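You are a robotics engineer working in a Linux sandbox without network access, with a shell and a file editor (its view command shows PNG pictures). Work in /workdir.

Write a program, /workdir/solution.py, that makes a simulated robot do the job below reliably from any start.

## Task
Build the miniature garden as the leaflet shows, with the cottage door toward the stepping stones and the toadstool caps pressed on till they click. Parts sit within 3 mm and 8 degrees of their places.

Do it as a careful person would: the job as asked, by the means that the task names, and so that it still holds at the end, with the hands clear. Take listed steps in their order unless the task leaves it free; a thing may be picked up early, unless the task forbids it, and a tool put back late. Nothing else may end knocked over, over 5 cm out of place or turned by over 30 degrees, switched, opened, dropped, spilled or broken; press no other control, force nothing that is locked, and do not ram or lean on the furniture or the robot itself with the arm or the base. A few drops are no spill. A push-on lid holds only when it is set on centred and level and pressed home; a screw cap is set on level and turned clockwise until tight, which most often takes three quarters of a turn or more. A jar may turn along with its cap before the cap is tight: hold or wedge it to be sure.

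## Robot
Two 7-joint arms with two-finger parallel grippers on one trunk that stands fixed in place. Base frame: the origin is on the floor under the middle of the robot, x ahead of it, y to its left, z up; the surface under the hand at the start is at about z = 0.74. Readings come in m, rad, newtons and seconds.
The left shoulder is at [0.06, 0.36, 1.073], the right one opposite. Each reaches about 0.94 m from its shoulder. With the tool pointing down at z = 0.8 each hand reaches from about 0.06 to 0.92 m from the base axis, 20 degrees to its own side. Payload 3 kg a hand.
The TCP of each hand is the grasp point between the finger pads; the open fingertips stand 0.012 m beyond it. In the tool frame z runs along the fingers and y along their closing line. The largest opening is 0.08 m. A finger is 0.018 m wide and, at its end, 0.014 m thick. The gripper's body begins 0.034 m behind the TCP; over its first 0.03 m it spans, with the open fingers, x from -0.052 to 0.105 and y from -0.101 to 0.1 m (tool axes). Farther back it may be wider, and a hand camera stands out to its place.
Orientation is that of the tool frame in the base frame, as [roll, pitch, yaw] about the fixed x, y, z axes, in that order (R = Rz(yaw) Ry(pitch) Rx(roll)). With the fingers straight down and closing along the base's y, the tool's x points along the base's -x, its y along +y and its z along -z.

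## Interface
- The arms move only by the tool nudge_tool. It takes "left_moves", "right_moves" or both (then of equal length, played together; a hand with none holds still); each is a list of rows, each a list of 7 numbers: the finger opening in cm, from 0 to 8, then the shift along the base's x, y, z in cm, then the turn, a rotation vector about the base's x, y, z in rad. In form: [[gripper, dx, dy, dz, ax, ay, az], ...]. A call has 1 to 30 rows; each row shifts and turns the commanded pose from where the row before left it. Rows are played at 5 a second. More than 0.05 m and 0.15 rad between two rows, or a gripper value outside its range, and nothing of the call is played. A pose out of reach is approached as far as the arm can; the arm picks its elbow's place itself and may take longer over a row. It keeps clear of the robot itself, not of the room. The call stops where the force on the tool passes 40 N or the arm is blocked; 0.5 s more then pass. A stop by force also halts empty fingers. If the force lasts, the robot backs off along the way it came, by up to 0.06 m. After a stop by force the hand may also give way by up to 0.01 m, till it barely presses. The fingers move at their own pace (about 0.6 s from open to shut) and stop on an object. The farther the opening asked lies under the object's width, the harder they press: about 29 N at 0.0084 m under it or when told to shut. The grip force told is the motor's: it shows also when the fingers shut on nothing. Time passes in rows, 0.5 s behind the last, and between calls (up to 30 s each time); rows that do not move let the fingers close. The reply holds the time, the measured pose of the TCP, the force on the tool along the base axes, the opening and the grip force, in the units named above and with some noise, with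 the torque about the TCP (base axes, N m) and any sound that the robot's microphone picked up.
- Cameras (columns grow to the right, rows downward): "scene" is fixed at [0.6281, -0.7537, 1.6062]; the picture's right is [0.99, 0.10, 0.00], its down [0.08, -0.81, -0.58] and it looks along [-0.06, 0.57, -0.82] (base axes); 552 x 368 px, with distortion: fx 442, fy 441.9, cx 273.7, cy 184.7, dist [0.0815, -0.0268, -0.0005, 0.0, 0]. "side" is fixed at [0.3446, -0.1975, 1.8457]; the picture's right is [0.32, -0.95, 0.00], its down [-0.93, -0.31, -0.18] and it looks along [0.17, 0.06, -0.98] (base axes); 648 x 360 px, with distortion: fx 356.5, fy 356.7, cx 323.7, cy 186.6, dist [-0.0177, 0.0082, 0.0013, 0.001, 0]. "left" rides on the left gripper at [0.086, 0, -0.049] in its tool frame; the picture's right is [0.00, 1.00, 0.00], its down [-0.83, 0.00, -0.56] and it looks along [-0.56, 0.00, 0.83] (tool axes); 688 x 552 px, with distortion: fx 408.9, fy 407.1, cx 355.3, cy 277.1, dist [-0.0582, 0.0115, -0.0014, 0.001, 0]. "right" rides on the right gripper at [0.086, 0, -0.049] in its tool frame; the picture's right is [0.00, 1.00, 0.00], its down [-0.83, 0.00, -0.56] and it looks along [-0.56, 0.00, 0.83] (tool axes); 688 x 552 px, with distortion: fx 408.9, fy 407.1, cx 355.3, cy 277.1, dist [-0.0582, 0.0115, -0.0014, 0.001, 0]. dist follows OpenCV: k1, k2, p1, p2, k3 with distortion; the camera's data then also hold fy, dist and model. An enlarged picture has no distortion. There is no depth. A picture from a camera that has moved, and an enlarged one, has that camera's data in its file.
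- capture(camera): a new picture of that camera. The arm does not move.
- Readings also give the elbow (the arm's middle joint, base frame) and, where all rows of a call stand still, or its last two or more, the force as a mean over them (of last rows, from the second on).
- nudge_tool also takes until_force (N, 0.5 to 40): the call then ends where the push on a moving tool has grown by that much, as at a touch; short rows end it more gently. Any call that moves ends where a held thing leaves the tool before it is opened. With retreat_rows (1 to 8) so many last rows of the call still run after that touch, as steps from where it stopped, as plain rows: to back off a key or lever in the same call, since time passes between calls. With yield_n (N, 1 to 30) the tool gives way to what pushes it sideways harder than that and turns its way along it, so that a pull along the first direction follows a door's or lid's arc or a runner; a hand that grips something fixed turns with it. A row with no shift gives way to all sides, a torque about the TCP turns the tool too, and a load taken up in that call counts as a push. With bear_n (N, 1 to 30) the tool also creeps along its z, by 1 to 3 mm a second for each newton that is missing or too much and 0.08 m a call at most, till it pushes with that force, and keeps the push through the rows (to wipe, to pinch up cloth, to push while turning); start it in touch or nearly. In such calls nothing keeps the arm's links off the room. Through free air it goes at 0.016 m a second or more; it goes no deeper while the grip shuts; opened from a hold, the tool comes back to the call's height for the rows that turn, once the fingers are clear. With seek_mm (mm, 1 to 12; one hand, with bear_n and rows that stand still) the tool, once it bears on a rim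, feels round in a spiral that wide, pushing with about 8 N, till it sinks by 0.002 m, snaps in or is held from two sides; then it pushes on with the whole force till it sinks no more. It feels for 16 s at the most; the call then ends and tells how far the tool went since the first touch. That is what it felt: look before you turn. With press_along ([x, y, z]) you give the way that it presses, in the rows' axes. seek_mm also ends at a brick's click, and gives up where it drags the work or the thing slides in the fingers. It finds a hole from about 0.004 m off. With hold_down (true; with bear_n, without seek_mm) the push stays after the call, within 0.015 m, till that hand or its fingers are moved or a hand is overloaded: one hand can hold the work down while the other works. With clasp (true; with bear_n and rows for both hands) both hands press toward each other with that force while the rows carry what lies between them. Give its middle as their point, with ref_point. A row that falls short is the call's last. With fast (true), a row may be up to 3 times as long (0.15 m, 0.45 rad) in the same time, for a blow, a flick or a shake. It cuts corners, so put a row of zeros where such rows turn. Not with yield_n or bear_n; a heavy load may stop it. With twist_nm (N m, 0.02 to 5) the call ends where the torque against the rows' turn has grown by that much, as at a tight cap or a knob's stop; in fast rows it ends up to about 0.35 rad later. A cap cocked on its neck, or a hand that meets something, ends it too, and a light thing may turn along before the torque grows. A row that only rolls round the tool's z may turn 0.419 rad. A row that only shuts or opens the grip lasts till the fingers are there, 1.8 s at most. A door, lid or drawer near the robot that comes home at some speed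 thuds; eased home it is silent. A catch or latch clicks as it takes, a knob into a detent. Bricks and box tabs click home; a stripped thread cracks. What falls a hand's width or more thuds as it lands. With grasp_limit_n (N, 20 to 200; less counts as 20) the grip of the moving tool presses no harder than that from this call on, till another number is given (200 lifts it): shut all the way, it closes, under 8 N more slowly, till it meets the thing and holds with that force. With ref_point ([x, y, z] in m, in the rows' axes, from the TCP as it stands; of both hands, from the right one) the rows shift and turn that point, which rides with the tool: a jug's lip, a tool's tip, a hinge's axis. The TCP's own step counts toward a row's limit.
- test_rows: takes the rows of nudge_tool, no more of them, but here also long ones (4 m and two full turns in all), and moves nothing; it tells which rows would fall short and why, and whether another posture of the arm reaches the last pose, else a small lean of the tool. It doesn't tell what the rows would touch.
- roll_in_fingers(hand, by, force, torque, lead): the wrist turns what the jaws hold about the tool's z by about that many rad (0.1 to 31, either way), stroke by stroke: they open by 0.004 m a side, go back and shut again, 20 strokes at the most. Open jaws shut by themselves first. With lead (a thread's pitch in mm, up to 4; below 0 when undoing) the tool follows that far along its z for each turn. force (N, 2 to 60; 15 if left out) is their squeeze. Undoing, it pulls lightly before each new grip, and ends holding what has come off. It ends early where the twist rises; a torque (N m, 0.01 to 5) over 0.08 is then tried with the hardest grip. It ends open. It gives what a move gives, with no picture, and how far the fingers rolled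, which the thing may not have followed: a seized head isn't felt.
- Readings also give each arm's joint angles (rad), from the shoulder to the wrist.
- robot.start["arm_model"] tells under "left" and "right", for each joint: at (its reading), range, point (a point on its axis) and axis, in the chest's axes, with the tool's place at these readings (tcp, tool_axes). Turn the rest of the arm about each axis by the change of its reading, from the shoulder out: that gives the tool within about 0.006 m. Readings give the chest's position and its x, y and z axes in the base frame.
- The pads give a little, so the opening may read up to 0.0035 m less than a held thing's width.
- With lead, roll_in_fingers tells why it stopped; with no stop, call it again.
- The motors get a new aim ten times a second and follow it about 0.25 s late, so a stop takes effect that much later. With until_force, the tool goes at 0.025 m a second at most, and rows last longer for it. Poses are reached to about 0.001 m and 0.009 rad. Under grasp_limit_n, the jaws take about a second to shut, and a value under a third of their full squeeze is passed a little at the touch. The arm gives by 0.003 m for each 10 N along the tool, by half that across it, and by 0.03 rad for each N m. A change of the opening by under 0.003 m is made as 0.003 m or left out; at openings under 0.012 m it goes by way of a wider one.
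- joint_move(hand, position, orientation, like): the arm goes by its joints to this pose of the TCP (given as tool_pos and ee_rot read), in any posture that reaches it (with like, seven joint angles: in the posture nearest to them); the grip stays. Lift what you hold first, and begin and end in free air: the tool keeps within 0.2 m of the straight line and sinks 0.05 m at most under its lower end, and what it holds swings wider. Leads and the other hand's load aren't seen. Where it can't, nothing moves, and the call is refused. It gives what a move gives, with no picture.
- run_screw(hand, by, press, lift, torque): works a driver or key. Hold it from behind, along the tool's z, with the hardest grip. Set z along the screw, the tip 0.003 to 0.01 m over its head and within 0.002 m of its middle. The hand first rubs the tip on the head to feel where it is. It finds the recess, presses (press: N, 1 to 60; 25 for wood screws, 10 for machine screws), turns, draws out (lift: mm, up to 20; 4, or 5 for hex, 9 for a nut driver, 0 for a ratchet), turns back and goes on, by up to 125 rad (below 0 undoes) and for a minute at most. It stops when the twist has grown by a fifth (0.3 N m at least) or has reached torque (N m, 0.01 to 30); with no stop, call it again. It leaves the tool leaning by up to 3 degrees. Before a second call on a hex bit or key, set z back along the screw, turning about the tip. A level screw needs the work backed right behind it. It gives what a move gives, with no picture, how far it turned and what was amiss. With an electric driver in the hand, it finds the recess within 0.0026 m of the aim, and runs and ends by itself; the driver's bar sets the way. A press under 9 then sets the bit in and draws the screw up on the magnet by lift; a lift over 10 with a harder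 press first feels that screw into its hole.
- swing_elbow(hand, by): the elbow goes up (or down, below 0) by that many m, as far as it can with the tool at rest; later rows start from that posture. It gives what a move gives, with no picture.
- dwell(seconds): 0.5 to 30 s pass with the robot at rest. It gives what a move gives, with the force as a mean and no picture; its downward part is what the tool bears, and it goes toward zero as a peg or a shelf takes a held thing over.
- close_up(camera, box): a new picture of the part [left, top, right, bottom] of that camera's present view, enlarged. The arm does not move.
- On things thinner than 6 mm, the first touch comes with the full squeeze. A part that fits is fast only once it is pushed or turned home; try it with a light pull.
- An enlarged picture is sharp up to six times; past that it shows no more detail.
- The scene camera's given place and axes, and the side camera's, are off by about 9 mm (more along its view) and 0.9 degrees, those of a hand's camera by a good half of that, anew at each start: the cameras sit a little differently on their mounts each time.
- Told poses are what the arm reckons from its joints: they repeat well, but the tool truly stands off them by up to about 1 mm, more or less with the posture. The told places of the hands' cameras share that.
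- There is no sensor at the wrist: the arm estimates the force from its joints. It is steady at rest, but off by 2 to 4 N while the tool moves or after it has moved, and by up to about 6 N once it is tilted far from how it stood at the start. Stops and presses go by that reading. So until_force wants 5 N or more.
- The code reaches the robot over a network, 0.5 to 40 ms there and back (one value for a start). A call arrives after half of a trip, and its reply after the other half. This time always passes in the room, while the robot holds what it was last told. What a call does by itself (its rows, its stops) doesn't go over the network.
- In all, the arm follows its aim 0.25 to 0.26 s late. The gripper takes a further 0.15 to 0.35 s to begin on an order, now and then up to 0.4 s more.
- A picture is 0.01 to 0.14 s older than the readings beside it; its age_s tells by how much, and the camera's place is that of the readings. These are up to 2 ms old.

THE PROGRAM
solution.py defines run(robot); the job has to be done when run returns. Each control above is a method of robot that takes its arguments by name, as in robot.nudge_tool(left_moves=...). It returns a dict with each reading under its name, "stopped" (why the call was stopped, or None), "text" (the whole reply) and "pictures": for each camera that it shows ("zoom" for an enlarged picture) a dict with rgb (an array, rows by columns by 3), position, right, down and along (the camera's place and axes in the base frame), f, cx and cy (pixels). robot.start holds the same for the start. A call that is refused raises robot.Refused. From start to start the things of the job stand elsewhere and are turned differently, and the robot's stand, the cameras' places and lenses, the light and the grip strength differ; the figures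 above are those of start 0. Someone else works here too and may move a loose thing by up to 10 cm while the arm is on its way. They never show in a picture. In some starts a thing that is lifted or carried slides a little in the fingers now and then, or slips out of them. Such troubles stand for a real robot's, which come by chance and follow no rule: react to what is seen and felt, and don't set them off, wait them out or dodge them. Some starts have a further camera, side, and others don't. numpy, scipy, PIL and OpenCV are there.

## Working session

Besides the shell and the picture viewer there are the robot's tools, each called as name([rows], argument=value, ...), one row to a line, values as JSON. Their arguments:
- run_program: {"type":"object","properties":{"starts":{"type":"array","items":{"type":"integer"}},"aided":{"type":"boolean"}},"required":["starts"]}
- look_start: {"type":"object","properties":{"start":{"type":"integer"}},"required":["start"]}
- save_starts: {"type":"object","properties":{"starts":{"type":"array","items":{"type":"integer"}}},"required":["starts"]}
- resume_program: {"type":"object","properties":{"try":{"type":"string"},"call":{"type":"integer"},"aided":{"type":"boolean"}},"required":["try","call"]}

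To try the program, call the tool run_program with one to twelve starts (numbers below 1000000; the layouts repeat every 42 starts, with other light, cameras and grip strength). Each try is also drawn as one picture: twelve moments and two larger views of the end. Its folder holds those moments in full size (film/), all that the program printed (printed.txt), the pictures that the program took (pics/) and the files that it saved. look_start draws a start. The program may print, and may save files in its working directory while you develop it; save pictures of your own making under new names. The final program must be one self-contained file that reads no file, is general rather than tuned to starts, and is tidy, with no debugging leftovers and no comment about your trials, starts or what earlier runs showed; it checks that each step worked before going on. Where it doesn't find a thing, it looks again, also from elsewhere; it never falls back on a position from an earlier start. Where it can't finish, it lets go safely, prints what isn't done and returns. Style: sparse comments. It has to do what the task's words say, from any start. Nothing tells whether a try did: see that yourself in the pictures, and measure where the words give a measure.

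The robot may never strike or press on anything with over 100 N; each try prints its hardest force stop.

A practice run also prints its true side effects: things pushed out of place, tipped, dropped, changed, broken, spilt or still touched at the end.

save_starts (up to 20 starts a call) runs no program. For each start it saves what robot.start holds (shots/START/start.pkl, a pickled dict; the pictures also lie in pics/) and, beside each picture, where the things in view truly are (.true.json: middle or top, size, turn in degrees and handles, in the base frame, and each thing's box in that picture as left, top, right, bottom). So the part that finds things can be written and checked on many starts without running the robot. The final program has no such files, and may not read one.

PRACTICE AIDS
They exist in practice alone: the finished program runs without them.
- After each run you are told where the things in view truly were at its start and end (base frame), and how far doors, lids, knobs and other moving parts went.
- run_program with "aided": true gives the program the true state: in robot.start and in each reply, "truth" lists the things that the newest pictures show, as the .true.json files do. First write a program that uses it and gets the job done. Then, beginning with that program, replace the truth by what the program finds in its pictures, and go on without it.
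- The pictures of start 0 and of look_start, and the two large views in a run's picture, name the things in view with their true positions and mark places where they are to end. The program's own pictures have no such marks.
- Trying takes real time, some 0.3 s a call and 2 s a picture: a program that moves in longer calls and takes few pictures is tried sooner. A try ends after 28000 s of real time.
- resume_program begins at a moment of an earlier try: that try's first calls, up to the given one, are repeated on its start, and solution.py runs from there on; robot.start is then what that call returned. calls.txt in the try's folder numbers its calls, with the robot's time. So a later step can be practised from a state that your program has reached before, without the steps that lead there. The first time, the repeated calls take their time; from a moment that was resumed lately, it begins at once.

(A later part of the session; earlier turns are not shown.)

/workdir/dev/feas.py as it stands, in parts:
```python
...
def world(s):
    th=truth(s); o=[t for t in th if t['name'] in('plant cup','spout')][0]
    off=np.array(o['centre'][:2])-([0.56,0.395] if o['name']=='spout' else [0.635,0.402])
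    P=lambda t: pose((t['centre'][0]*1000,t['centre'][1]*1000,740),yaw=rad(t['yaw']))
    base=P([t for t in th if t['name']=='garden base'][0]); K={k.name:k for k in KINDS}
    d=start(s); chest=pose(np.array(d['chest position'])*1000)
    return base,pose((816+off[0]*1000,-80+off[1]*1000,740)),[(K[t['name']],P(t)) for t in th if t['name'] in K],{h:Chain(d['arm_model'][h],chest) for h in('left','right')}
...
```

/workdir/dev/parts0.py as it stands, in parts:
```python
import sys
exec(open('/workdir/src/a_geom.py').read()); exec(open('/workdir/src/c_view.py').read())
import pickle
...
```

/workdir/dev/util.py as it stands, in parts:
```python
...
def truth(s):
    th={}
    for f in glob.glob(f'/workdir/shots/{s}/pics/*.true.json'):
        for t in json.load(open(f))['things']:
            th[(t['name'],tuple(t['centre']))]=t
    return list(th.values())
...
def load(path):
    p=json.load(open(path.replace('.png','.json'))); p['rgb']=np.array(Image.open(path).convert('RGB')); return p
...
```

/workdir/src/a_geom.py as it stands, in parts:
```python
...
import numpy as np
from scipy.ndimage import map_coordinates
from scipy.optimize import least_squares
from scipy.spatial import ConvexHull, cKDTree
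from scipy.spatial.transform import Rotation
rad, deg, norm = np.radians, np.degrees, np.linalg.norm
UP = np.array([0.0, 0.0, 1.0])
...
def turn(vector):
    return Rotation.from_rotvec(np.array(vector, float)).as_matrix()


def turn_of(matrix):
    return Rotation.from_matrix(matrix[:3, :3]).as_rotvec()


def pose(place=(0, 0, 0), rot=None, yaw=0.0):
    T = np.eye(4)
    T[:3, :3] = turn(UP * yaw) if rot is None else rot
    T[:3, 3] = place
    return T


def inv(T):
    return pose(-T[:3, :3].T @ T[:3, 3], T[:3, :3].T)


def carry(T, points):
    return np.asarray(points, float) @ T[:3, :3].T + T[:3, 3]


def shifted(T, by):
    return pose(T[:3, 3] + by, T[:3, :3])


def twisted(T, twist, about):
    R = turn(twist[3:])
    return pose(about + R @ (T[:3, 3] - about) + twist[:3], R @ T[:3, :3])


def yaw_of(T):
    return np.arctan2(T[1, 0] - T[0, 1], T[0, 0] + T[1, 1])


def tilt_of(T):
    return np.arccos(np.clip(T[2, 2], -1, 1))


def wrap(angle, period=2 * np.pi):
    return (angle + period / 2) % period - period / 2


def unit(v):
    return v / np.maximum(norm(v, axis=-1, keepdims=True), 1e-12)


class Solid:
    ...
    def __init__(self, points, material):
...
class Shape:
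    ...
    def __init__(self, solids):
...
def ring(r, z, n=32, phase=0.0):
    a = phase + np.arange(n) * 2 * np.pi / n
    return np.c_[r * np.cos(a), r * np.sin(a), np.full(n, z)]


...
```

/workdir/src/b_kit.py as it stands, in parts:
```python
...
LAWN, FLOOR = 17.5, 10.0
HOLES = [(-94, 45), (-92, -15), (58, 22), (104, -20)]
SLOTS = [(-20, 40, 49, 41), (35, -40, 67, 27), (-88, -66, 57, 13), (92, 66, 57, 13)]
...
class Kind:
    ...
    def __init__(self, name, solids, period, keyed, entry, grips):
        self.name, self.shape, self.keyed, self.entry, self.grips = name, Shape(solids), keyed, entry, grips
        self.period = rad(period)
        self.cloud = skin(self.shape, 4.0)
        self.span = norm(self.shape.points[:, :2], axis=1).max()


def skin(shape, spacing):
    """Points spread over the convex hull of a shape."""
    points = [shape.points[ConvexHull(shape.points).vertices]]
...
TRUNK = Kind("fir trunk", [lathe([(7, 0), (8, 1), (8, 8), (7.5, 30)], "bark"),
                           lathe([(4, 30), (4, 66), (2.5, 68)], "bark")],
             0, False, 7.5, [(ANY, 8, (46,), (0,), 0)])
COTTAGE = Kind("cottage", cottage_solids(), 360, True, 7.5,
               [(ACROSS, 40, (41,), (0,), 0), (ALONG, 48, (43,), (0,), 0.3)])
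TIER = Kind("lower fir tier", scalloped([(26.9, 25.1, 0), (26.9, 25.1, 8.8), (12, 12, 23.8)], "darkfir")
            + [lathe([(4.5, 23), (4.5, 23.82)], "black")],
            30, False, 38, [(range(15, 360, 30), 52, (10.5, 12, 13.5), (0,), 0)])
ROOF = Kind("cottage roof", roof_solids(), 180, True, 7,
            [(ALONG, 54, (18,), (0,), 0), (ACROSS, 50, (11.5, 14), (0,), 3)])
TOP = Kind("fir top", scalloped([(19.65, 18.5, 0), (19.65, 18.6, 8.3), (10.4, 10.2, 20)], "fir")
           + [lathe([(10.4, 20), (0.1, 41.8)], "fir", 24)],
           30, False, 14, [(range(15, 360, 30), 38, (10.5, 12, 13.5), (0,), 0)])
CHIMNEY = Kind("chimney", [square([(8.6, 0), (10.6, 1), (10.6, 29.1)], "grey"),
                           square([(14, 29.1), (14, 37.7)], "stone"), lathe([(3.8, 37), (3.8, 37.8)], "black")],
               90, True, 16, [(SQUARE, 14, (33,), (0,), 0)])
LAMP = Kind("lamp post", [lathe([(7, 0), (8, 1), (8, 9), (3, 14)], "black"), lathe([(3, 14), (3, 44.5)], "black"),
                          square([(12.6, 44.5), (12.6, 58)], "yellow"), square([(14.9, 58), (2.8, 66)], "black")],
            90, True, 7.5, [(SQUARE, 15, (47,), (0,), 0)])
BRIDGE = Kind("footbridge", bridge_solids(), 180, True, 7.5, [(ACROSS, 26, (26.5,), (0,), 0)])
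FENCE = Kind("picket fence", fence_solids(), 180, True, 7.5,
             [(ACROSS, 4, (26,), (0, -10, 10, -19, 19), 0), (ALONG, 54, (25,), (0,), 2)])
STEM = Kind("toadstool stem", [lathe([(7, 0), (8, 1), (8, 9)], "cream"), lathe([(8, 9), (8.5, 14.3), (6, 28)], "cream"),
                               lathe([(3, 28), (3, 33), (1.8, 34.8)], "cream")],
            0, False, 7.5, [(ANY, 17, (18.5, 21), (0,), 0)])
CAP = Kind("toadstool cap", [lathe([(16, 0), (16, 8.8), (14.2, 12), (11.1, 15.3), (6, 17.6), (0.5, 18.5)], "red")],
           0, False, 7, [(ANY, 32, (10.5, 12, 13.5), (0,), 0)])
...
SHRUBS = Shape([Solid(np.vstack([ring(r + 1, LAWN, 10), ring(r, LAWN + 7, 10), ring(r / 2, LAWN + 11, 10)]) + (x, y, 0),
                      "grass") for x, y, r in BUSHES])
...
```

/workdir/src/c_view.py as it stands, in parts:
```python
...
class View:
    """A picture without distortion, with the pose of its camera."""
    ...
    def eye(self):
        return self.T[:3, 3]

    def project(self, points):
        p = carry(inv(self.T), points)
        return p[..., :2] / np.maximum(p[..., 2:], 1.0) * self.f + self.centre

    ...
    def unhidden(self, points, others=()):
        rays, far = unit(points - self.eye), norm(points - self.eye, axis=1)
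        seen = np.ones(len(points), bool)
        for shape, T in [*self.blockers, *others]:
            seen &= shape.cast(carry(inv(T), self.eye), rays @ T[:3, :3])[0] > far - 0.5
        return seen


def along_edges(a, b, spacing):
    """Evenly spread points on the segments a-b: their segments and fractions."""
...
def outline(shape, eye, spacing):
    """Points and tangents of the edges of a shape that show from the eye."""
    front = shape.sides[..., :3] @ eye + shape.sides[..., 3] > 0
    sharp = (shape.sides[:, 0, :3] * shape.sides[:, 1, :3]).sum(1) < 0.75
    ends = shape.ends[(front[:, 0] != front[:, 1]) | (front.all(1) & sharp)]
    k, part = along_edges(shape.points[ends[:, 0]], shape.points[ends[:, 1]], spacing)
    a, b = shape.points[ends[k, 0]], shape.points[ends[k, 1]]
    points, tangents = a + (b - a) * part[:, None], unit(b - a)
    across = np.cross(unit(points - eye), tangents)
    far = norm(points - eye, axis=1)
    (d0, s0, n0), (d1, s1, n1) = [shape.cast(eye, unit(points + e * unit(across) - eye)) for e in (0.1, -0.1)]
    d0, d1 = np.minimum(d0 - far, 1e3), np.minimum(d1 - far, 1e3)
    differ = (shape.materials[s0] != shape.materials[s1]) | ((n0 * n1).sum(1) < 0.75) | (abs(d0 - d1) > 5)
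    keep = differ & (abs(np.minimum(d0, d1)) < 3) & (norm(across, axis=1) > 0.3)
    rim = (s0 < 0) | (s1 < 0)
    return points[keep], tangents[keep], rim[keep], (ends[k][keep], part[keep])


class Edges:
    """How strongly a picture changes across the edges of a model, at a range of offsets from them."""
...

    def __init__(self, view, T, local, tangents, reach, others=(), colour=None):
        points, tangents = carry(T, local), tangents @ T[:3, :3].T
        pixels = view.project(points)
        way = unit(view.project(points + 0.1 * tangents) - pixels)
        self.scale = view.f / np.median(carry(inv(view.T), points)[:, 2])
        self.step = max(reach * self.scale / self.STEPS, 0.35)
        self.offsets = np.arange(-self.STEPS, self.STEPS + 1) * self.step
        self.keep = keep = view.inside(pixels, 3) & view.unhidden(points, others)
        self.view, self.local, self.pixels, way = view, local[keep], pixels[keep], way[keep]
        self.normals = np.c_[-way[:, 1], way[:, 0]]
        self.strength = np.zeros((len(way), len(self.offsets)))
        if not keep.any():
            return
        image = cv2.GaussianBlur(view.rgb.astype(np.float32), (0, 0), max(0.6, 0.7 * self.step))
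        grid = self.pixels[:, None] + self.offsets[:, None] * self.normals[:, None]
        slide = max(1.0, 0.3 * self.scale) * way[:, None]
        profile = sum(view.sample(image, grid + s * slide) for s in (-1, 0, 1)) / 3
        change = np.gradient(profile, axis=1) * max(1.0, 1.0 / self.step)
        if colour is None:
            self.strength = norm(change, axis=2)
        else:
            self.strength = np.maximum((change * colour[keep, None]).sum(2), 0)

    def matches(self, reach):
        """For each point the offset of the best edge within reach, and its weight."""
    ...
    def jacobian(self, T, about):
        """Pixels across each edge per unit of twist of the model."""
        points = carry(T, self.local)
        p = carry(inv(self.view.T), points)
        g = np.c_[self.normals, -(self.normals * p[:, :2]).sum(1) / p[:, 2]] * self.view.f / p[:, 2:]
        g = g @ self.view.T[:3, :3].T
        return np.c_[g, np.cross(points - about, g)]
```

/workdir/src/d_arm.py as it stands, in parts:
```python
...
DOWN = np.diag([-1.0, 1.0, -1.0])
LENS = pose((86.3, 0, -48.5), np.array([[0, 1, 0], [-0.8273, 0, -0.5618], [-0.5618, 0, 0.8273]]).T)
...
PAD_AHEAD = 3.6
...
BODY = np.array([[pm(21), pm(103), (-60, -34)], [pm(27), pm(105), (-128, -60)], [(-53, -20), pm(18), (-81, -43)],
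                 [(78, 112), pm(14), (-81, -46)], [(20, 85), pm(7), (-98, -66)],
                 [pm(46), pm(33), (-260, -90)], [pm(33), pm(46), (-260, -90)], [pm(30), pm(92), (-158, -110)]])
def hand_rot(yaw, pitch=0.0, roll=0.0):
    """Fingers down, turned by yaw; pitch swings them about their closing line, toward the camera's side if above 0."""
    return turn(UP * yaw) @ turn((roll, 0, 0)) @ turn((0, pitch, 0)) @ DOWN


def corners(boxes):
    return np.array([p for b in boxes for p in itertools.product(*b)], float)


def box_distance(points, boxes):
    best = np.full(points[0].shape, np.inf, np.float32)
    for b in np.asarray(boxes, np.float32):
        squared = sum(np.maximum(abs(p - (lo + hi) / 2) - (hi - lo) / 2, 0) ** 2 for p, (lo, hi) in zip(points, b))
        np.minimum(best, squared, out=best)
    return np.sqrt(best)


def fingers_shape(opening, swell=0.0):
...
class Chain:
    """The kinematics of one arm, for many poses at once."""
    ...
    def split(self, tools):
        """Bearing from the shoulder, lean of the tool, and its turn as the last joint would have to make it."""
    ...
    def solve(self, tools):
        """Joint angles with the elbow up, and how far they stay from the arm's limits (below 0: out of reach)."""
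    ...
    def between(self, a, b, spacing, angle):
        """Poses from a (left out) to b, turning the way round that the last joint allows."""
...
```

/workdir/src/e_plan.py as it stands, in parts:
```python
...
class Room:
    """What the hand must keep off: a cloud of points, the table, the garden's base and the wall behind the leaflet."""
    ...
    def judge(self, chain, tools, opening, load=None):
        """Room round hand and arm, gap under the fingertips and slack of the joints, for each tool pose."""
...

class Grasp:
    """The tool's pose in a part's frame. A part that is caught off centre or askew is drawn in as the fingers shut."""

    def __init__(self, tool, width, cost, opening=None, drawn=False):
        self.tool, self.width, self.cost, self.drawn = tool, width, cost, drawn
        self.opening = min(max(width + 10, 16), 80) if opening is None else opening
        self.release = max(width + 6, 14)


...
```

```bash
cd /workdir; python3 - <<'E'
import re
s=open('src/c_view.py').read()
s=s.replace("(abs(np.minimum(d0, d1)) < 3)","(abs(np.minimum(d0, d1)) < 5)")
s=s.replace("""    rim = (s0 < 0) | (s1 < 0)
    return points[keep], tangents[keep], rim[keep], (ends[k][keep], part[keep])
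""","""    return points[keep], tangents[keep], None


def lawn_edges(filled=()):
    \"\"\"The edges of the lawn, running with the grass on their left, as a function like outline.\"\"\"
    def rectangle(x, y, a, b):
        return np.array([(-a, -b, 0), (-a, b, 0), (a, b, 0), (a, -b, 0)]) / 2 + (x, y, LAWN)

    loops = [rectangle(0, 0, 260, 170)[::-1]]
    loops += [ring(8.5, LAWN)[::-1] + (*hole, 0) for hole in HOLES if hole not in filled]
    loops += [rectangle(*slot) for slot in SLOTS if slot[:2] not in filled]
    a, b = np.vstack(loops), np.vstack([np.roll(loop, -1, 0) for loop in loops])
    k, part = along_edges(a, b, 2.0)
    points, tangents = a[k] + (b - a)[k] * part[:, None], unit(b - a)[k]
    return lambda eye: (points, tangents, np.array([-0.2, -1, 0]))
""")
s=s.replace("""    def __init__(self, view, T, local, tangents, reach, others=(), colour=None):
        points, tangents""","""    def __init__(self, view, T, edges, reach, others=()):
        local, tangents, colour = edges(carry(inv(T), view.eye))
        points, tangents""")
s=s.replace("np.maximum((change * colour[keep, None]).sum(2), 0)","np.maximum(change @ colour, 0)")
s=s.replace("""        self.keep = keep = view.inside""","""        keep = view.inside""")
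s+='''

def robust_step(J, miss, weight, soft, stiffness, strain):
    """The least-squares step that pays little heed to outliers, held back by springs that are already strained."""
    step = np.zeros(J.shape[1])
    for _ in range(5):
        w = weight / soft ** 2 / (1 + ((miss - J @ step) / soft) ** 2) / 8
        step = np.linalg.solve(J.T @ (J * w[:, None]) + np.diag(stiffness), J.T @ (w * miss) - stiffness * strain)
    return step


def fit(views, edges, T, about, radius, spread, axes=np.eye(3), others=()):
    """Refines a pose on the edges in the views; returns it with the share of the edges that were found.

    spread: how far off it may be, along and about the given axes through the point about.
    """
    basis = np.kron(np.eye(2), axes) * spread
    size = np.multiply(spread, [1, 1, 1, radius, radius, radius])
    loose, u, span = np.argsort(-size)[:3], np.zeros(6), 2.5
    while span * size.max() > 1.2:
        now, reach = twisted(T, basis @ u, about), span * size.max()
        grid = np.zeros((11 ** 3, 6))
        grid[:, loose] = list(itertools.product(np.linspace(-span, span, 11), repeat=3))
        score, count = np.zeros(len(grid)), 1
        for view in views:
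            found = Edges(view, now, edges, 1.4 * reach, others)
            some = np.arange(0, len(found.local), len(found.local) // 250 + 1)
            at = np.rint(grid @ (found.jacobian(now, about)[some] @ basis).T / found.step).astype(int) + Edges.STEPS
            wide = maximum_filter1d(np.sqrt(np.minimum(found.strength[some], 40)), 3)
            score += (wide[np.arange(len(some)), np.clip(at, 0, 2 * Edges.STEPS)] * (abs(at - Edges.STEPS) <= Edges.STEPS)).sum(1)
            count += len(some)
        u += grid[(score / count - 0.02 * ((grid + u) ** 2).sum(1)).argmax()]
        span /= 3
    share = 0.0
    for reach in (1.2, 0.8, 0.5):
        now = twisted(T, basis @ u, about)
        found = [Edges(view, now, edges, reach * 1.2, others) for view in views]
        miss, weight = np.hstack([f.matches(reach) for f in found])
        scale = np.concatenate([np.full(len(f.local), f.scale) for f in found])
        J = np.vstack([f.jacobian(now, about) for f in found]) @ basis
        soft = np.maximum(0.4, scale * reach / 4)
        step = robust_step(J, miss, weight, soft, np.ones(6), u)
        u += step
        share = (np.minimum(2 * weight, 1) * (abs(miss - J @ step) < np.maximum(0.9, 0.3 * scale))).sum() / (len(miss) + 5)
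    return twisted(T, basis @ u, about), share


def calibrate(views, base, mount, table):
    """Finds how a hand's camera sits on its mount, together with the base's pose, from views of the empty base."""
    edges, moved = lawn_edges(), np.zeros(10)
    stiffness = 1 / np.array([50, 50, 0.5, 1, 5, 5, 5, 0.015, 0.015, 0.015]) ** 2
    base = shifted(base, UP * (table - base[2, 3]))
    for reach in (0, 2, 1.2, 0.8, 0.8):
        rows = []
        for view in views:
            view.T = view.told @ mount
            seen = base
            if not reach:
                seen, _ = fit([view], edges, base, base[:3, 3], 130, (4, 4, 3, 0.002, 0.002, 0.02))
            found = Edges(view, seen, edges, 1.2 * (reach or 2), [(SHRUBS, seen)])
            miss, weight = found.matches(reach or 2)
            miss += ((found.pixels - view.project(carry(base, found.local))) * found.normals).sum(1)
            camera = -found.jacobian(base, view.eye) @ np.kron(np.eye(2), view.T[:3, :3])
            rows.append(np.c_[found.jacobian(base, base[:3, 3])[:, [0, 1, 2, 5]], camera, miss, weight])
        rows = np.vstack(rows)
        step = robust_step(rows[:, :10], rows[:, 10], rows[:, 11], 0.5 * reach or 3.0, stiffness, moved)
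        moved += step
        base = twisted(base, np.r_[step[:3], 0, 0, step[3]], base[:3, 3])
        mount = mount @ pose(step[4:7], turn(step[7:]))
    for view in views:
        view.T = view.told @ mount
    return base, mount, np.average(abs(rows[:, 10] - rows[:, :10] @ step) < 0.8, weights=rows[:, 11] + 0.1)
'''
open('src/c_view.py','w').write(s)
s=open('src/a_geom.py').read()
s=s.replace("from scipy.ndimage import map_coordinates\nfrom scipy.optimize import least_squares\n","from scipy.ndimage import maximum_filter1d\n")
open('src/a_geom.py','w').write(s)
s=open('src/b_kit.py').read()
s=s.replace("""        self.span = norm(self.shape.points[:, :2], axis=1).max()
""","""        self.span = norm(self.shape.points[:, :2], axis=1).max()

    def edges(self, eye):
        return outline(self.shape, eye, 0.8)
""")
open('src/b_kit.py','w').write(s)
E
cat > dev/t_cal.py <<'E'
import pickle,time
for f in 'a_geom b_kit c_view d_arm'.split(): exec(open(f'/workdir/src/{f}.py').read())
np.set_printoptions(precision=2,suppress=True,linewidth=200)
V=pickle.load(open('/workdir/runs/004_start0/views.pkl','rb'))
M={}
for h in('right','left'):
  for sel in ([0,1,2,3,4,5,6],[1,3,6],[0,1,3,6],[1,2,4,6],[0,2,4,5]):
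    vs=[View(v['pic']) for v in V if v['name']=='base' and v['hand']==h]; vs=[vs[i] for i in sel]
    for v in vs: v.blockers=[(fingers_shape(80,2),v.told@inv(LENS))]
    t=time.time(); b,m,q=calibrate(vs,pose((567,-74,740),yaw=rad(-171)),np.eye(4),740)
    print(h,sel,b[:3,3],deg(yaw_of(b)).round(2),m[:3,3],turn_of(m)*1000,round(q,2),round(time.time()-t,1)); M.setdefault(h,m)
T={'cottage':[0.629,0.252,-146,COTTAGE],'bridge':[0.746,-0.201,96,BRIDGE],'fence':[0.765,-0.311,-11,FENCE],'trunk':[0.574,0.054,0,TRUNK],'stem':[0.58,-0.369,0,STEM],
       'lamp':[0.674,0.113,-114,LAMP],'roof':[0.576,0.155,115,ROOF],'chimney':[0.383,-0.009,2,CHIMNEY],'tier':[0.819,0.229,-128,TIER],'top':[0.746,0.041,179,TOP],'cap':[0.685,-0.36,0,CAP]}
rng=np.random.default_rng(0)
for v in V:
    if v['name'] in T:
        x,y,a,k=T[v['name']]; w=View(v['pic'],M[v['hand']]); T0=pose((x*1000,y*1000,740),yaw=rad(a)); out=[]; t=time.time()
        for i in range(3):
            T1=twisted(T0,np.r_[rng.normal(0,2.5,2),0,0,0,rng.normal(0,.08)],T0[:3,3])
            T2,q=fit([w],k.edges,T1,T1[:3,3],k.span,(2.5,2.5,.3,1e-4,1e-4,.1 if k.period else 1e-4))
            out.append('%s %.1f q%.2f'%(T2[:3,3]-T0[:3,3],deg(wrap(yaw_of(T2)-rad(a))),q))
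        print(v['name'],*out,round(time.time()-t,1),sep=' | ')
E
cd dev; python3 t_cal.py
```

```text
right [0, 1, 2, 3, 4, 5, 6] [563.35 -77.55 739.49] -171.78 [-0.99  1.47 -0.96] [ -2.52   1.91 -16.36] 0.95 0.8
right [1, 3, 6] [563.61 -77.51 739.47] -171.52 [-2.13  1.95 -0.83] [ -1.52   5.68 -20.44] 0.98 0.3
right [0, 1, 3, 6] [563.61 -77.55 739.42] -171.28 [-1.84  1.77 -0.78] [ -2.05   5.16 -24.96] 0.98 0.4
right [1, 2, 4, 6] [563.14 -77.5  739.52] -172.39 [-0.13  1.72 -1.28] [-1.44 -1.38 -5.52] 0.99 0.4
right [0, 2, 4, 5] [563.12 -77.62 739.62] -171.57 [-1.16  1.85 -1.19] [ -0.55   2.6  -19.89] 0.96 0.4
left [0, 1, 2, 3, 4, 5, 6] [563.93 -77.66 739.79] -172.25 [ 1.44  0.27 -5.95] [ 4.13 -7.73  5.81] 0.98 0.8
left [1, 3, 6] [564.01 -77.58 739.11] -171.88 [ 1.27 -0.56 -5.31] [ 2.5  -6.83 -0.94] 0.98 0.3
left [0, 1, 3, 6] [563.89 -77.65 739.75] -171.71 [ 0.75 -0.07 -6.03] [ 3.31 -5.41 -3.35] 0.98 0.4
left [1, 2, 4, 6] [564.08 -77.53 739.38] -172.21 [ 1.68 -0.19 -5.59] [ 2.99 -8.15  5.07] 0.98 0.5
left [0, 2, 4, 5] [563.93 -77.8  739.72] -172.36 [ 1.76  0.39 -5.87] [ 4.09 -9.04  7.84] 0.98 0.4
bridge | [-0.71 -0.97 -0.  ] 0.7 q0.90 | [-0.71 -0.96 -0.  ] 0.7 q0.90 | [-0.71 -0.96 -0.01] 0.7 q0.91 | 0.7
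bridge | [-0.93  0.27 -0.58] 1.1 q0.92 | [-0.94  0.27 -0.57] 1.1 q0.92 | [-0.92  0.27 -0.58] 1.1 q0.92 | 0.6
bridge | [-1.24 -0.68 -0.57] 0.7 q0.94 | [-1.25 -0.69 -0.56] 0.7 q0.95 | [-1.24 -0.68 -0.56] 0.7 q0.94 | 0.6
fence | [-0.86 -0.28  0.18] 0.2 q0.94 | [-0.86 -0.28  0.19] 0.2 q0.94 | [-0.85 -0.28  0.17] 0.2 q0.94 | 0.2
fence | [-1.88  0.32 -0.14] 0.1 q0.97 | [ 6.82 -1.45  0.19] 0.2 q0.74 | [-1.77  0.32 -0.21] 0.1 q0.97 | 0.2
fence | [-1.39 -0.53 -0.39] 0.5 q0.98 | [-1.38 -0.52 -0.4 ] 0.5 q0.98 | [-1.4  -0.55 -0.37] 0.5 q0.98 | 0.3
cap | [-1.24  0.13  0.13] 2.0 q0.96 | [-1.24  0.13  0.12] -3.0 q0.96 | [-1.24  0.12  0.12] 8.0 q0.96 | 0.1
cap | [-1.97  0.44 -0.18] -1.2 q0.93 | [-1.84  0.42 -0.27] 2.9 q0.93 | [-2.01  0.42 -0.15] 3.1 q0.93 | 0.1
cap | [-1.47 -0.23 -0.22] 8.4 q0.94 | [-1.52 -0.31 -0.15] 4.3 q0.94 | [-1.44 -0.15 -0.28] 0.9 q0.94 | 0.1
stem | [-0.19 -0.02 -0.02] -5.0 q0.89 | [-0.19 -0.02 -0.02] 2.7 q0.90 | [-0.19 -0.02 -0.03] 7.7 q0.89 | 0.1
stem | [-1.3   0.26 -0.17] -2.0 q0.92 | [-1.32  0.26 -0.16] 4.7 q0.91 | [-1.25  0.26 -0.2 ] -6.1 q0.91 | 0.1
stem | [-0.86 -0.74 -0.23] 4.5 q0.88 | [-0.88 -0.79 -0.2 ] 4.0 q0.89 | [-0.88 -0.78 -0.2 ] 2.8 q0.88 | 0.1
chimney | [ 0.26 -0.72 -0.02] 0.1 q0.95 | [ 0.27 -0.71 -0.03] 0.2 q0.95 | [ 0.27 -0.72 -0.03] 0.3 q0.95 | 0.1
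chimney | [ 0.45 -0.91 -0.13] 0.3 q0.85 | [ 0.45 -0.91 -0.13] 0.2 q0.84 | [ 0.29 -0.92 -0.04] 0.1 q0.84 | 0.1
chimney | [ 0.34 -1.05 -0.19] 0.3 q0.82 | [ 0.39 -1.15 -0.25] 0.3 q0.82 | [ 0.36 -1.07 -0.18] 0.4 q0.82 | 0.1
trunk | [-0.71  0.29 -0.01] 5.3 q0.95 | [-0.72  0.29  0.  ] 1.6 q0.94 | [-0.71  0.29 -0.  ] 1.8 q0.93 | 0.1
trunk | [-1.6   0.31 -0.02] -8.7 q0.97 | [-1.62  0.31  0.  ] 5.0 q0.97 | [-1.68  0.32  0.03] -3.9 q0.97 | 0.1
trunk | [-0.62  0.47  0.09] -6.8 q0.91 | [-0.6   0.43  0.06] -5.4 q0.90 | [-0.71  0.61  0.17] -1.4 q0.93 | 0.1
top | [-0.08 -0.07  0.05] -0.3 q0.90 | [-0.08 -0.08  0.04] -0.6 q0.92 | [-0.07 -0.08  0.03] -0.3 q0.92 | 0.2
top | [-1.14 -0.23 -0.03] -0.4 q0.96 | [-1.12 -0.22 -0.06] -0.7 q0.96 | [-1.1  -0.23 -0.07] -0.6 q0.96 | 0.2
top | [-0.04  0.02  0.07] -0.8 q0.97 | [-0.05  0.04  0.08] -0.8 q0.97 | [-0.08  0.13  0.14] -0.9 q0.96 | 0.2
lamp | [-0.1  -0.1  -0.02] -0.0 q0.95 | [-0.1  -0.09 -0.02] 0.0 q0.95 | [-0.1  -0.09 -0.03] 0.0 q0.95 | 0.1
lamp | [-1.39 -0.22 -0.05] 0.2 q0.95 | [-1.42 -0.22 -0.03] 0.2 q0.94 | [-1.28 -0.22 -0.11] 0.2 q0.92 | 0.1
lamp | [-0.41 -0.38 -0.16] 0.2 q0.92 | [-0.5  -0.28 -0.09] -0.1 q0.91 | [-0.4  -0.39 -0.17] 0.1 q0.92 | 0.1
roof | [-0.6  -0.07 -0.23] -0.1 q0.92 | [-0.6  -0.07 -0.22] -0.1 q0.92 | [-0.6  -0.07 -0.23] -0.1 q0.92 | 0.1
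roof | [-0.78 -0.02 -0.36] -0.1 q0.96 | [-0.82 -0.02 -0.33] -0.1 q0.96 | [-0.84 -0.02 -0.32] -0.1 q0.96 | 0.1
roof | [-0.52 -0.18 -0.25] -0.0 q0.89 | [-0.5  -0.22 -0.28] -0.0 q0.89 | [-0.52 -0.19 -0.25] -0.0 q0.89 | 0.1
cottage | [-0.81 -0.38  0.07] -0.1 q0.98 | [-0.81 -0.38  0.07] -0.1 q0.97 | [-0.81 -0.38  0.07] -0.1 q0.97 | 0.2
cottage | [ 0.19 -0.34 -1.03] -0.0 q0.95 | [ 0.19 -0.34 -1.03] -0.0 q0.95 | [ 0.17 -0.33 -1.02] -0.0 q0.95 | 0.3
cottage | [-0.54 -1.24 -0.53] -0.1 q0.91 | [-0.55 -1.22 -0.52] -0.1 q0.91 | [-0.54 -1.24 -0.53] -0.1 q0.91 | 0.2
tier | [-1.25  0.6  -0.08] 0.2 q0.92 | [-1.26  0.57 -0.03] 0.3 q0.92 | [-1.25  0.58 -0.05] 0.2 q0.92 | 0.2
tier | [-1.41  0.36 -0.22] -0.0 q0.90 | [-1.53  0.39 -0.11] -2.8 q0.76 | [-1.44  0.35 -0.2 ] -0.0 q0.90 | 0.2
tier | [-1.05  0.71 -0.1 ] 0.1 q0.87 | [-1.06  0.73 -0.09] 0.2 q0.87 | [-1.06  0.73 -0.09] 0.1 q0.87 | 0.2
```

```bash
cd /workdir; cat >> src/d_arm.py <<'E'


class Mishap(Exception):
    """Something is not as planned; the step is begun again after a fresh look."""


class Arm:
    """One arm with its hand and camera. aim is the commanded pose, tool the measured one."""

    def __init__(self, robot, side):
        start = robot.start
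        chest = pose(np.array(start["chest position"]) * 1000, np.array(start["chest axes"]).T)
        self.robot, self.side, self.sign = robot, side, 1 if side == "left" else -1
        self.chain = Chain(start["arm_model"][side], chest)
        self.rest = pose((330, 520 * self.sign, 1100), hand_rot(0))
        self.mount, self.bias, self.grip = np.eye(4), np.zeros(3), 80.0
        self.part, self.held, self.text = None, None, ""
        self.read(start)
        self.aim = self.tool

    def read(self, reply):
        rot = Rotation.from_euler("xyz", reply[self.side + "_ee_rot"]).as_matrix()
        self.tool = pose(np.array(reply[self.side + "_tool_pos"]) * 1000 + self.bias, rot)
        self.opening = reply[self.side + "_opening"] * 1000
        self.force = np.array(reply[self.side + "_ft_force"])
        self.joints = np.array(reply[self.side + "_joint angles"])
        self.text = reply["text"]

    def play(self, poses, grip=None, **options):
        """Moves through the poses, one row each; returns why it was stopped, or None."""
        self.grip = self.grip if grip is None else grip
        for first in range(0, len(poses), 30):
            way = [self.aim, *poses[first:first + 30]]
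            rows = [[self.grip / 10, *(b[:3, 3] - a[:3, 3]) / 10, *turn_of(b @ inv(a))] for a, b in zip(way, way[1:])]
            reply = self.robot.nudge_tool(**{self.side + "_moves": np.array(rows).tolist()}, **options)
            self.read(reply)
            self.aim = way[-1]
            if reply["stopped"] or norm(self.aim[:3, 3] - self.tool[:3, 3]) > 12:
                self.aim = self.tool
                return reply["stopped"] or "fell short"
        return None

    def settle(self):
        """Takes part of what is left between aim and tool in free air as drift of the aim."""
        gap = np.r_[self.tool[:3, 3] - self.aim[:3, 3], turn_of(self.tool @ inv(self.aim))]
        self.aim = twisted(self.aim, gap * (0.3 if norm(gap[:3]) < 2 else 1), self.aim[:3, 3])

    def line(self, *goals, step=12, grip=None, **options):
        poses, last = [], self.aim
        for goal in goals:
            poses += [last] * bool(poses) + self.chain.between(last, goal, step, 0.06)
            last = goal
        return self.play(poses, grip, **options)

    def glide(self, *goals, **options):
        stopped = self.line(*goals, **options)
        if stopped:
            raise Mishap(f"the {self.side} arm was stopped: {stopped}")
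        self.settle()

    def set_grip(self, grip):
        return self.play([self.aim] * 5, grip)

    def load(self):
        if self.part is None:
            return None
        points = carry(self.held, self.part.kind.cloud)
        return np.c_[points.min(0), points.max(0)]

    def view(self, picture):
        view = View(picture, self.mount)
        view.tool = view.told @ inv(LENS)
        view.blockers = [(fingers_shape(max(self.opening, 0), 1.0), view.tool)]
        return view

    def look(self, points=None):
        """A picture from the hand's camera, enlarged round the points if there are any."""
        if points is None:
            view = self.view(self.robot.capture(camera=self.side)["pictures"][self.side])
        else:
            lens = View(self.robot.start["pictures"][self.side])
            lens.T = self.tool @ LENS @ self.mount
            pixels = np.clip(lens.project(points), 0, lens.size)
            half = lens.size / 2 * np.clip((np.ptp(pixels, axis=0) / lens.size).max() * 1.1, 0.17, 1)
            middle = np.clip((pixels.min(0) + pixels.max(0)) / 2, half, lens.size - half)
            frame = np.r_[middle - half, middle + half].astype(int).tolist()
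            view = self.view(self.robot.close_up(camera=self.side, box=frame)["pictures"]["zoom"])
        drift = view.tool[:3, 3] - self.tool[:3, 3]
        if norm(drift) < 2:
            self.bias, self.tool, self.aim = self.bias + drift, shifted(self.tool, drift), shifted(self.aim, drift)
        return view
E
python3 - <<'E'
s=open('/workdir/src/e_plan.py').read()
i=s.index('class Grasp:')
s=s[:i].rstrip()+'''

    def route(self, arm, goal, opening):
        """Poses that lead the arm to the goal through free air, or None."""
        start, chain, load = arm.aim, arm.chain, arm.load()
        ends, gaps, slacks = self.judge(chain, [start, goal], opening, load)
        ends, hub = np.minimum(ends, gaps), np.array([480, 200 * arm.sign, 0])

        def raised(T, z):
            return shifted(T, UP * max(0, z - T[2, 3]))

        for z, through_hub in [(0, False), (0.1, False), *itertools.product((870, 930, 1000, 1070), (False, True))]:
            z = max(start[2, 3], goal[2, 3]) if z == 0.1 else z
            stops = [start, raised(start, z), raised(goal, z), goal]
            if through_hub:
                stops[2:2] = [pose(hub + UP * z, T[:3, :3]) for T in (start, goal)]
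            legs = [chain.between(a, b, 15, 0.065) for a, b in zip(stops, stops[1:]) if norm(a - b) > 1e-6] or [[goal]]
            poses = np.array(sum(legs, []))
            away = norm(poses[:, None, :3, 3] - [start[:3, 3], goal[:3, 3]], axis=2)
            room, gap, slack = self.judge(chain, poses, opening, load)
            need = np.minimum((ends - 1.5 + 0.15 * away).min(1), 18)
            if ((np.minimum(room, gap) > need) & (slack > min(0, slacks[0] - 0.01)) | (away[:, 0] < 50) & (slacks[0] <= 0)).all():
                return [T for leg in legs for T in leg[::-2][::-1] + leg[-1:]][:-1]
        return None


class Grasp:
    """The tool's pose in a part's frame; grasps of one family differ only by a symmetry of the part."""

    def __init__(self, tool, width, cost, family, opening=None):
        self.tool, self.width, self.cost, self.family = tool, width, cost, family
        self.opening = min(max(width + 10, 16), 80) if opening is None else opening
        self.release = max(width + 6, 14)


def grasps_of(kind):
    found = []
    for directions, width, heights, shifts, penalty in kind.grips:
        for direction, pitch, shift in itertools.product(directions, range(-60, 31, 10), shifts):
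            R = hand_rot(rad(direction - 90), rad(pitch))
            sunk = 8.4 * np.cos(rad(pitch)) + 8 * abs(np.sin(rad(pitch)))
            height = next((h for h in heights if h - sunk >= heights[0] - 8.5), heights[-1])
            pads = turn(UP * rad(direction - 90)) @ (shift, 0, height)
            tool = pose(pads - PAD_AHEAD * R[:, 2], R)
            if box_distance(carry(inv(tool), kind.cloud).T, BODY).min() > 4:
                cost = penalty + (pitch / 25) ** 2 + abs(pitch) / 30 + abs(shift) / 20
                family = (width, pitch, shift, direction % round(deg(kind.period)) if kind.keyed else 0)
                found.append(Grasp(tool, width, cost, family))
    return found


GRASPS = {kind: grasps_of(kind) for kind in KINDS}


def standoff(tool, rise):
    """Where the hand stops to look, short of a pose that it will come down on."""
    return shifted(tool, UP * rise - 30 * tool[:3, 2])


def prices(room, chain, grasps, T, rise, openings):
    """What each grasp of a part at T costs, counting tight places; infinite where it cannot be made."""
    tools = np.array([T @ grasp.tool for grasp in grasps])
    cost = np.array([grasp.cost for grasp in grasps], float)
    for k, at in enumerate((tools, [shifted(t, UP * rise / 2) for t in tools], [standoff(t, rise) for t in tools])):
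        ok = np.nonzero(np.isfinite(cost))[0]
        if len(ok):
            free, gap, slack = room.judge(chain, np.array(at)[ok], np.array(openings)[ok])
            tight = np.maximum(0, 10 - free) / (4 if k else 2) + np.maximum(0, 0.25 - slack) * 2
            cost[ok] += np.where((free > 2) & (gap > 1), tight, np.inf)
    return cost
'''
open('/workdir/src/e_plan.py','w').write(s)
E
cat > src/g_job.py <<'E'


# ---------------------------------------------------------------- the job

class Part:
    """A part and its pose; step is its place in the garden once it sits there."""

    def __init__(self, kind, T):
        self.kind, self.T, self.step = kind, T, None

    def cloud(self):
        return carry(self.T, self.kind.cloud)

    def around(self, margin):
        shape = self.kind.shape
        return carry(self.T, corners([np.c_[shape.low - margin, shape.high + margin]]))


class Job:
    def __init__(self, robot):
        self.robot, self.arms = robot, [Arm(robot, "right"), Arm(robot, "left")]
        self.table, self.base, self.leaflet = 740.0, None, None
        self.parts, self.clutter = [], np.zeros((0, 3))

    def standing(self, *without):
        return [p for p in self.parts if p not in without and all(p is not arm.part for arm in self.arms)]

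    def room(self, *without):
        return Room(self.table, self.base, self.leaflet, [self.clutter, *(p.cloud() for p in self.standing(*without))])

    def hiding(self, *without):
        shapes = [(p.kind.shape, p.T) for p in self.standing(*without)] + [(SHRUBS, self.base)]
        return shapes + [(arm.part.kind.shape, arm.tool @ arm.held) for arm in self.arms if arm.part not in (None, *without)]

    def built(self, step):
        return next((p for p in self.parts if p.step == step), None)

    def travel(self, arm, goal, grip=None):
        for other in self.arms:
            if other is not arm and goal is not arm.rest and norm(other.aim[:3, 3] - other.rest[:3, 3]) > 20:
                self.travel(other, other.rest)
        poses = self.room().route(arm, goal, arm.opening if grip is None else max(grip, arm.opening))
        if poses is None:
            raise Mishap(f"no free way for the {arm.side} arm")
        stopped = arm.play(poses, grip)
        if stopped:
            raise Mishap(f"the {arm.side} arm was stopped: {stopped}")
        arm.settle()

    def vantage(self, arm, target, distance, yaw, pitch):
        """The tool pose nearest to the wished one from which the camera looks at the target, or None."""
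        bearing = np.arctan2(*(target - arm.chain.shoulder)[1::-1])
        choices = sorted(itertools.product(range(-120, 121, 20), range(-45, 31, 15), (0, 40, 80)),
                         key=lambda c: abs(c[0] - yaw) + 1.5 * abs(c[1] - pitch) + c[2])
        tools = []
        for a, b, farther in choices:
            T = pose(rot=hand_rot(bearing + rad(a), rad(b)))
            tools.append(shifted(T, target - carry(T @ LENS, (0, -0.15 * distance, distance + farther))))
        for first in range(0, len(tools), 20):
            free, gap, slack = self.room().judge(arm.chain, tools[first:first + 20], 80)
            for k in np.nonzero((free > 20) & (gap > 20) & (slack > 0.05))[0]:
                return tools[first + k]
        return None

    def calibrate(self, arm, views):
        for x, distance, yaw, pitch in ((0, 300, -50, 0), (70, 190, 0, -15), (-70, 190, 0, 30), (70, 190, 100, 30),
                                        (-70, 190, 100, 0)):
            tool = self.vantage(arm, carry(self.base, (x, 0, LAWN)), distance, -arm.sign * yaw, pitch)
            if tool is not None:
                self.travel(arm, tool, 80)
                views.append(arm.look())
        self.base, arm.mount, share = calibrate(views, self.base, arm.mount, self.table)
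        note("calibrated", arm.side, self.base[:3, 3], deg(yaw_of(self.base)), arm.mount[:3, 3], turn_of(arm.mount) * 1000, share)
        self.table = self.base[2, 3]

    def refit(self, part, views, slack):
        spread = (slack, slack, 0.3, 1e-4, 1e-4, min(slack / part.kind.span, 0.1) if part.kind.period else 1e-4)
        T, share = fit(views, part.kind.edges, part.T, part.T[:3, 3], part.kind.span, spread, others=self.hiding(part))
        note("refit", part.kind.name, T[:3, 3], T[:3, 3] - part.T[:3, 3], deg(wrap(yaw_of(T) - yaw_of(part.T))), share, views=views, part=(part.kind, T))
        part.T = T
        return share

    def refit_base(self, views, slack):
        edges = lawn_edges([STEPS[p.step][1][:2] for p in self.parts if p.step is not None])
        T, share = fit(views, edges, self.base, self.base[:3, 3], 130, (slack, slack, 0.3, 1e-4, 1e-4, slack / 130),
                       others=self.hiding())
        note("base", T[:3, 3] - self.base[:3, 3], deg(wrap(yaw_of(T) - yaw_of(self.base))), share, views=views, edges=(edges, T))
        for part in self.parts:
            if part.step is not None:
                part.T = T @ inv(self.base) @ part.T
        self.base = T
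        return share

    def refit_held(self, arm, slack):
        part = arm.part
        part.T = arm.tool @ arm.held
        view = arm.look(part.around(4))
        spread = np.array([1.5, 0.5, 1.0, 0.01, 0.04, 0.015]) * slack
        T, share = fit([view], part.kind.edges, view.tool @ arm.held, carry(view.tool, (0, 0, PAD_AHEAD)),
                       part.kind.shape.radius, spread, view.tool[:3, :3])
        held = inv(view.tool) @ T
        note("held", held[:3, 3] - arm.held[:3, 3], deg(turn_of(held @ inv(arm.held))), "tilt", deg(tilt_of(T)), share, views=[view], part=(part.kind, T))
        arm.held, part.T = held, T
        return share

    def choose(self, parts, goal, rise):
        """The cheapest way to bring one of the parts to the goal in one go: (cost, part, arm, pick, place)."""
        kind, best = parts[0].kind, (np.inf,)
        grasps = GRASPS[kind]
        for arm in self.arms:
            place = prices(self.room(*parts[:1], *self.under(goal)), arm.chain, grasps, goal, rise, [g.release for g in grasps])
            ends = {}
            for cost, grasp in sorted(zip(place, grasps), key=lambda c: -c[0]):
                ends[grasp.family] = cost, grasp
            usable = [g for g in grasps if np.isfinite(ends[g.family][0])]
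            for part in parts if usable else ():
                pick = prices(self.room(part), arm.chain, usable, part.T, self.rise(part), [g.opening for g in usable])
                for cost, grasp in zip(pick, usable):
                    cost += ends[grasp.family][0] + 0.1 * abs(wrap(yaw_of(part.T @ grasp.tool @ pose(rot=DOWN))))
                    if cost < best[0]:
                        best = cost, part, arm, grasp, ends[grasp.family][1]
        return best

    def under(self, goal):
        return []

    def rise(self, part):
        return 35

    def pick(self, arm, part, grasp):
        self.travel(arm, standoff(part.T @ grasp.tool, self.rise(part)), max(grasp.opening, 40))
        self.refit(part, [arm.look(part.around(10))], 2.5)
        tool = part.T @ grasp.tool
        arm.glide(shifted(tool, UP * 28), grip=grasp.opening)
        arm.glide(tool, step=4, until_force=8)
        arm.set_grip(0)
        note("grip", arm.opening, grasp.width, arm.force, arm.tool[:3, 3] - tool[:3, 3])
        arm.part, arm.held = part, inv(arm.tool) @ part.T
        arm.glide(shifted(arm.aim, UP * 25), standoff(arm.aim, self.rise(part)), step=6)
        self.refit_held(arm, 1)

    def place(self, arm, step, grasp):
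        part, (kind, seat, on) = arm.part, STEPS[step]
        wished = self.base @ pose(seat) @ grasp.tool
        self.travel(arm, standoff(wished, kind.entry + 10))
        wide = arm.look()
        self.refit_base([wide], 1.0)
        goal = self.base @ pose(seat)
        if on is not None:
            support = self.built(on)
            self.refit(support, [arm.look(support.around(4))], 0.7)
            goal = support.T @ pose(np.subtract(seat, STEPS[on][1]))
        self.refit_held(arm, 1)
        yaw = yaw_of(wished @ arm.held) - yaw_of(goal)
        goal = goal @ pose(yaw=yaw - wrap(yaw, kind.period) if kind.keyed else yaw)
        tool = goal @ inv(arm.held)
        arm.glide(shifted(tool, UP * (kind.entry + 10)), shifted(tool, UP * (kind.entry + 2.5)), step=8)
        note("hover", (arm.tool @ arm.held)[:3, 3] - goal[:3, 3], arm.force)
        stopped = arm.line(shifted(tool, -UP * 5), step=2, until_force=10)
        note("down", (arm.tool @ arm.held)[:3, 3] - goal[:3, 3], arm.force, stopped, arm.text.splitlines()[-1])
        if kind is CAP:
            stopped = arm.line(shifted(arm.aim, -UP * 15), step=1, until_force=25)
            note("press", (arm.tool @ arm.held)[:3, 3] - goal[:3, 3], arm.force, stopped, arm.text)
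        arm.line(shifted(arm.aim, UP * 1.5))
        note("eased", (arm.tool @ arm.held)[:3, 3] - goal[:3, 3], arm.force)
        arm.set_grip(grasp.release)
        arm.part, part.T, part.step = None, goal, step
        arm.glide(shifted(arm.aim, UP * 25), standoff(arm.aim, 35), step=6)
        self.refit(part, [arm.look(part.around(6))], 1.0)

    def build(self):
        self.survey()
        for step, (kind, seat, on) in enumerate(STEPS):
            parts = [p for p in self.parts if p.kind is kind and p.step is None]
            best = self.choose(parts, self.base @ pose(seat), kind.entry + 10)
            if len(best) == 1 or on is not None and not self.built(on):
                note("SKIP", kind.name)
                continue
            cost, part, arm, pick, place = best
            note("STEP", step, kind.name, arm.side, cost, pick.family)
            try:
                self.pick(arm, part, pick)
                self.place(arm, step, place)
            except Mishap as mishap:
                note("MISHAP", mishap, arm.text)
                return
        for arm in self.arms:
            self.travel(arm, arm.rest)

    def survey(self):
        self.base, self.leaflet, parts = true_world(self.robot)
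        self.parts = [Part(kind, T) for kind, T in parts]
        for arm in self.arms:
            views = []
            for x, y, z in ((400, 120, 1120), (420, 480, 1120), (680, 480, 1080)):
                self.travel(arm, pose((x, y * arm.sign, z), hand_rot(0, rad(15))))
                views.append(arm.look())
            self.calibrate(arm, views[:1])


def run(robot):
    Job(robot).build()
E
cat > dev/shim.py <<'E'


# ---------------------------------------------------------------- development only
import time as _time, pickle as _pickle
np.set_printoptions(precision=2, suppress=True, linewidth=200)
_LOG, _N = [], [0]


def note(*words, views=(), part=None, edges=None):
    print(_N[0], *[round(float(w), 2) if isinstance(w, (float, np.floating)) else w for w in words], flush=True)
    for v in views:
        fn, T = (part[0].edges, part[1]) if part else edges
        im = v.rgb.copy()
        pts = carry(T, fn(carry(inv(T), v.eye))[0])
        for q in v.project(pts[v.unhidden(pts)]):
            cv2.circle(im, (int(np.clip(q[0], -99, 999) * 8), int(np.clip(q[1], -99, 999) * 8)), 7, (255, 0, 255), -1, cv2.LINE_AA, 3)
        cv2.imwrite("dbg_%03d_%s.jpg" % (_N[0], str(words[0])), im[::-1, ::-1, ::-1])


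class _Rec:
    def __init__(self, robot):
        self._r, self.start, self.Refused = robot, robot.start, robot.Refused

    def __getattr__(self, name):
        def call(**k):
            _N[0] += 1
            r = getattr(self._r, name)(**k)
            _LOG.append((name, k, {**r, "pictures": {c: {**p, "rgb": None} for c, p in r.get("pictures", {}).items()}}))
            return r
        return call


def true_world(robot):
    w = min(_WORLDS, key=lambda w: norm(np.subtract(w["key"], robot.start["left_tool_pos"])))
    K = {k.name: k for k in KINDS}
    P = lambda p: pose((p[0], p[1], 740), yaw=rad(p[2]))
    return P(w["base"]), P(w["leaflet"]), [(K[n], P(p)) for n, p in w["parts"]]


_run = run


def run(robot):
    t = _time.time()
    try:
        _run(_Rec(robot))
    finally:
        print("real time", round(_time.time() - t), "cpu", round(_time.process_time()))
        _pickle.dump((robot.start, _LOG), open("log.pkl", "wb"))
E
cat > dev/build.py <<'E'
import sys,glob,re,ast
sys.path.insert(0,'/workdir/dev')
src=''.join(open(f).read() for f in sorted(glob.glob('/workdir/src/*.py')))
if 'final' in sys.argv:
    lines=src.split('\n'); drop=set()
    for n in ast.walk(ast.parse(src)):
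        if isinstance(n,ast.Expr) and isinstance(n.value,ast.Call) and getattr(n.value.func,'id','')=='note': drop|=set(range(n.lineno-1,n.end_lineno))
    src='\n'.join(l for i,l in enumerate(lines) if i not in drop)
else:
    src+=open('/workdir/dev/shim.py').read()
    if 'true_world(self' in src:
        from util import truth,start
        import numpy as np
        W=[]
        for s in range(20):
            th=truth(s); o=[t for t in th if t['name'] in('plant cup','spout')][0]
            off=np.array(o['centre'][:2])-([0.56,0.395] if o['name']=='spout' else [0.635,0.402])
            P=lambda t:(round(t['centre'][0]*1000),round(t['centre'][1]*1000),t['yaw'])
            W.append(dict(key=start(s)['left_tool_pos'],base=P([t for t in th if t['name']=='garden base'][0]),leaflet=(round(816+off[0]*1000),round(-80+off[1]*1000),0),parts=[(t['name'],P(t)) for t in th if t['name'] not in('garden base','plant cup','spout')]))
        src+='\n_WORLDS = '+repr(W)+'\n'
    for f in sys.argv[1:]: src+=open(f).read()
compile(src,'solution.py','exec')
open('/workdir/solution.py','w').write(src); print(len(src.split('\n')),'lines')
E
python3 dev/build.py && time python3 -c "
import solution as S
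print([len(w['parts']) for w in S._WORLDS])"
```

```text
1059 lines
[14, 14, 14, 14, 14, 14, 14, 14, 14, 14, 14, 14, 14, 14, 14, 14, 14, 14, 14, 14]
real	0m1.208s
user	0m1.252s
sys	0m0.084s
```

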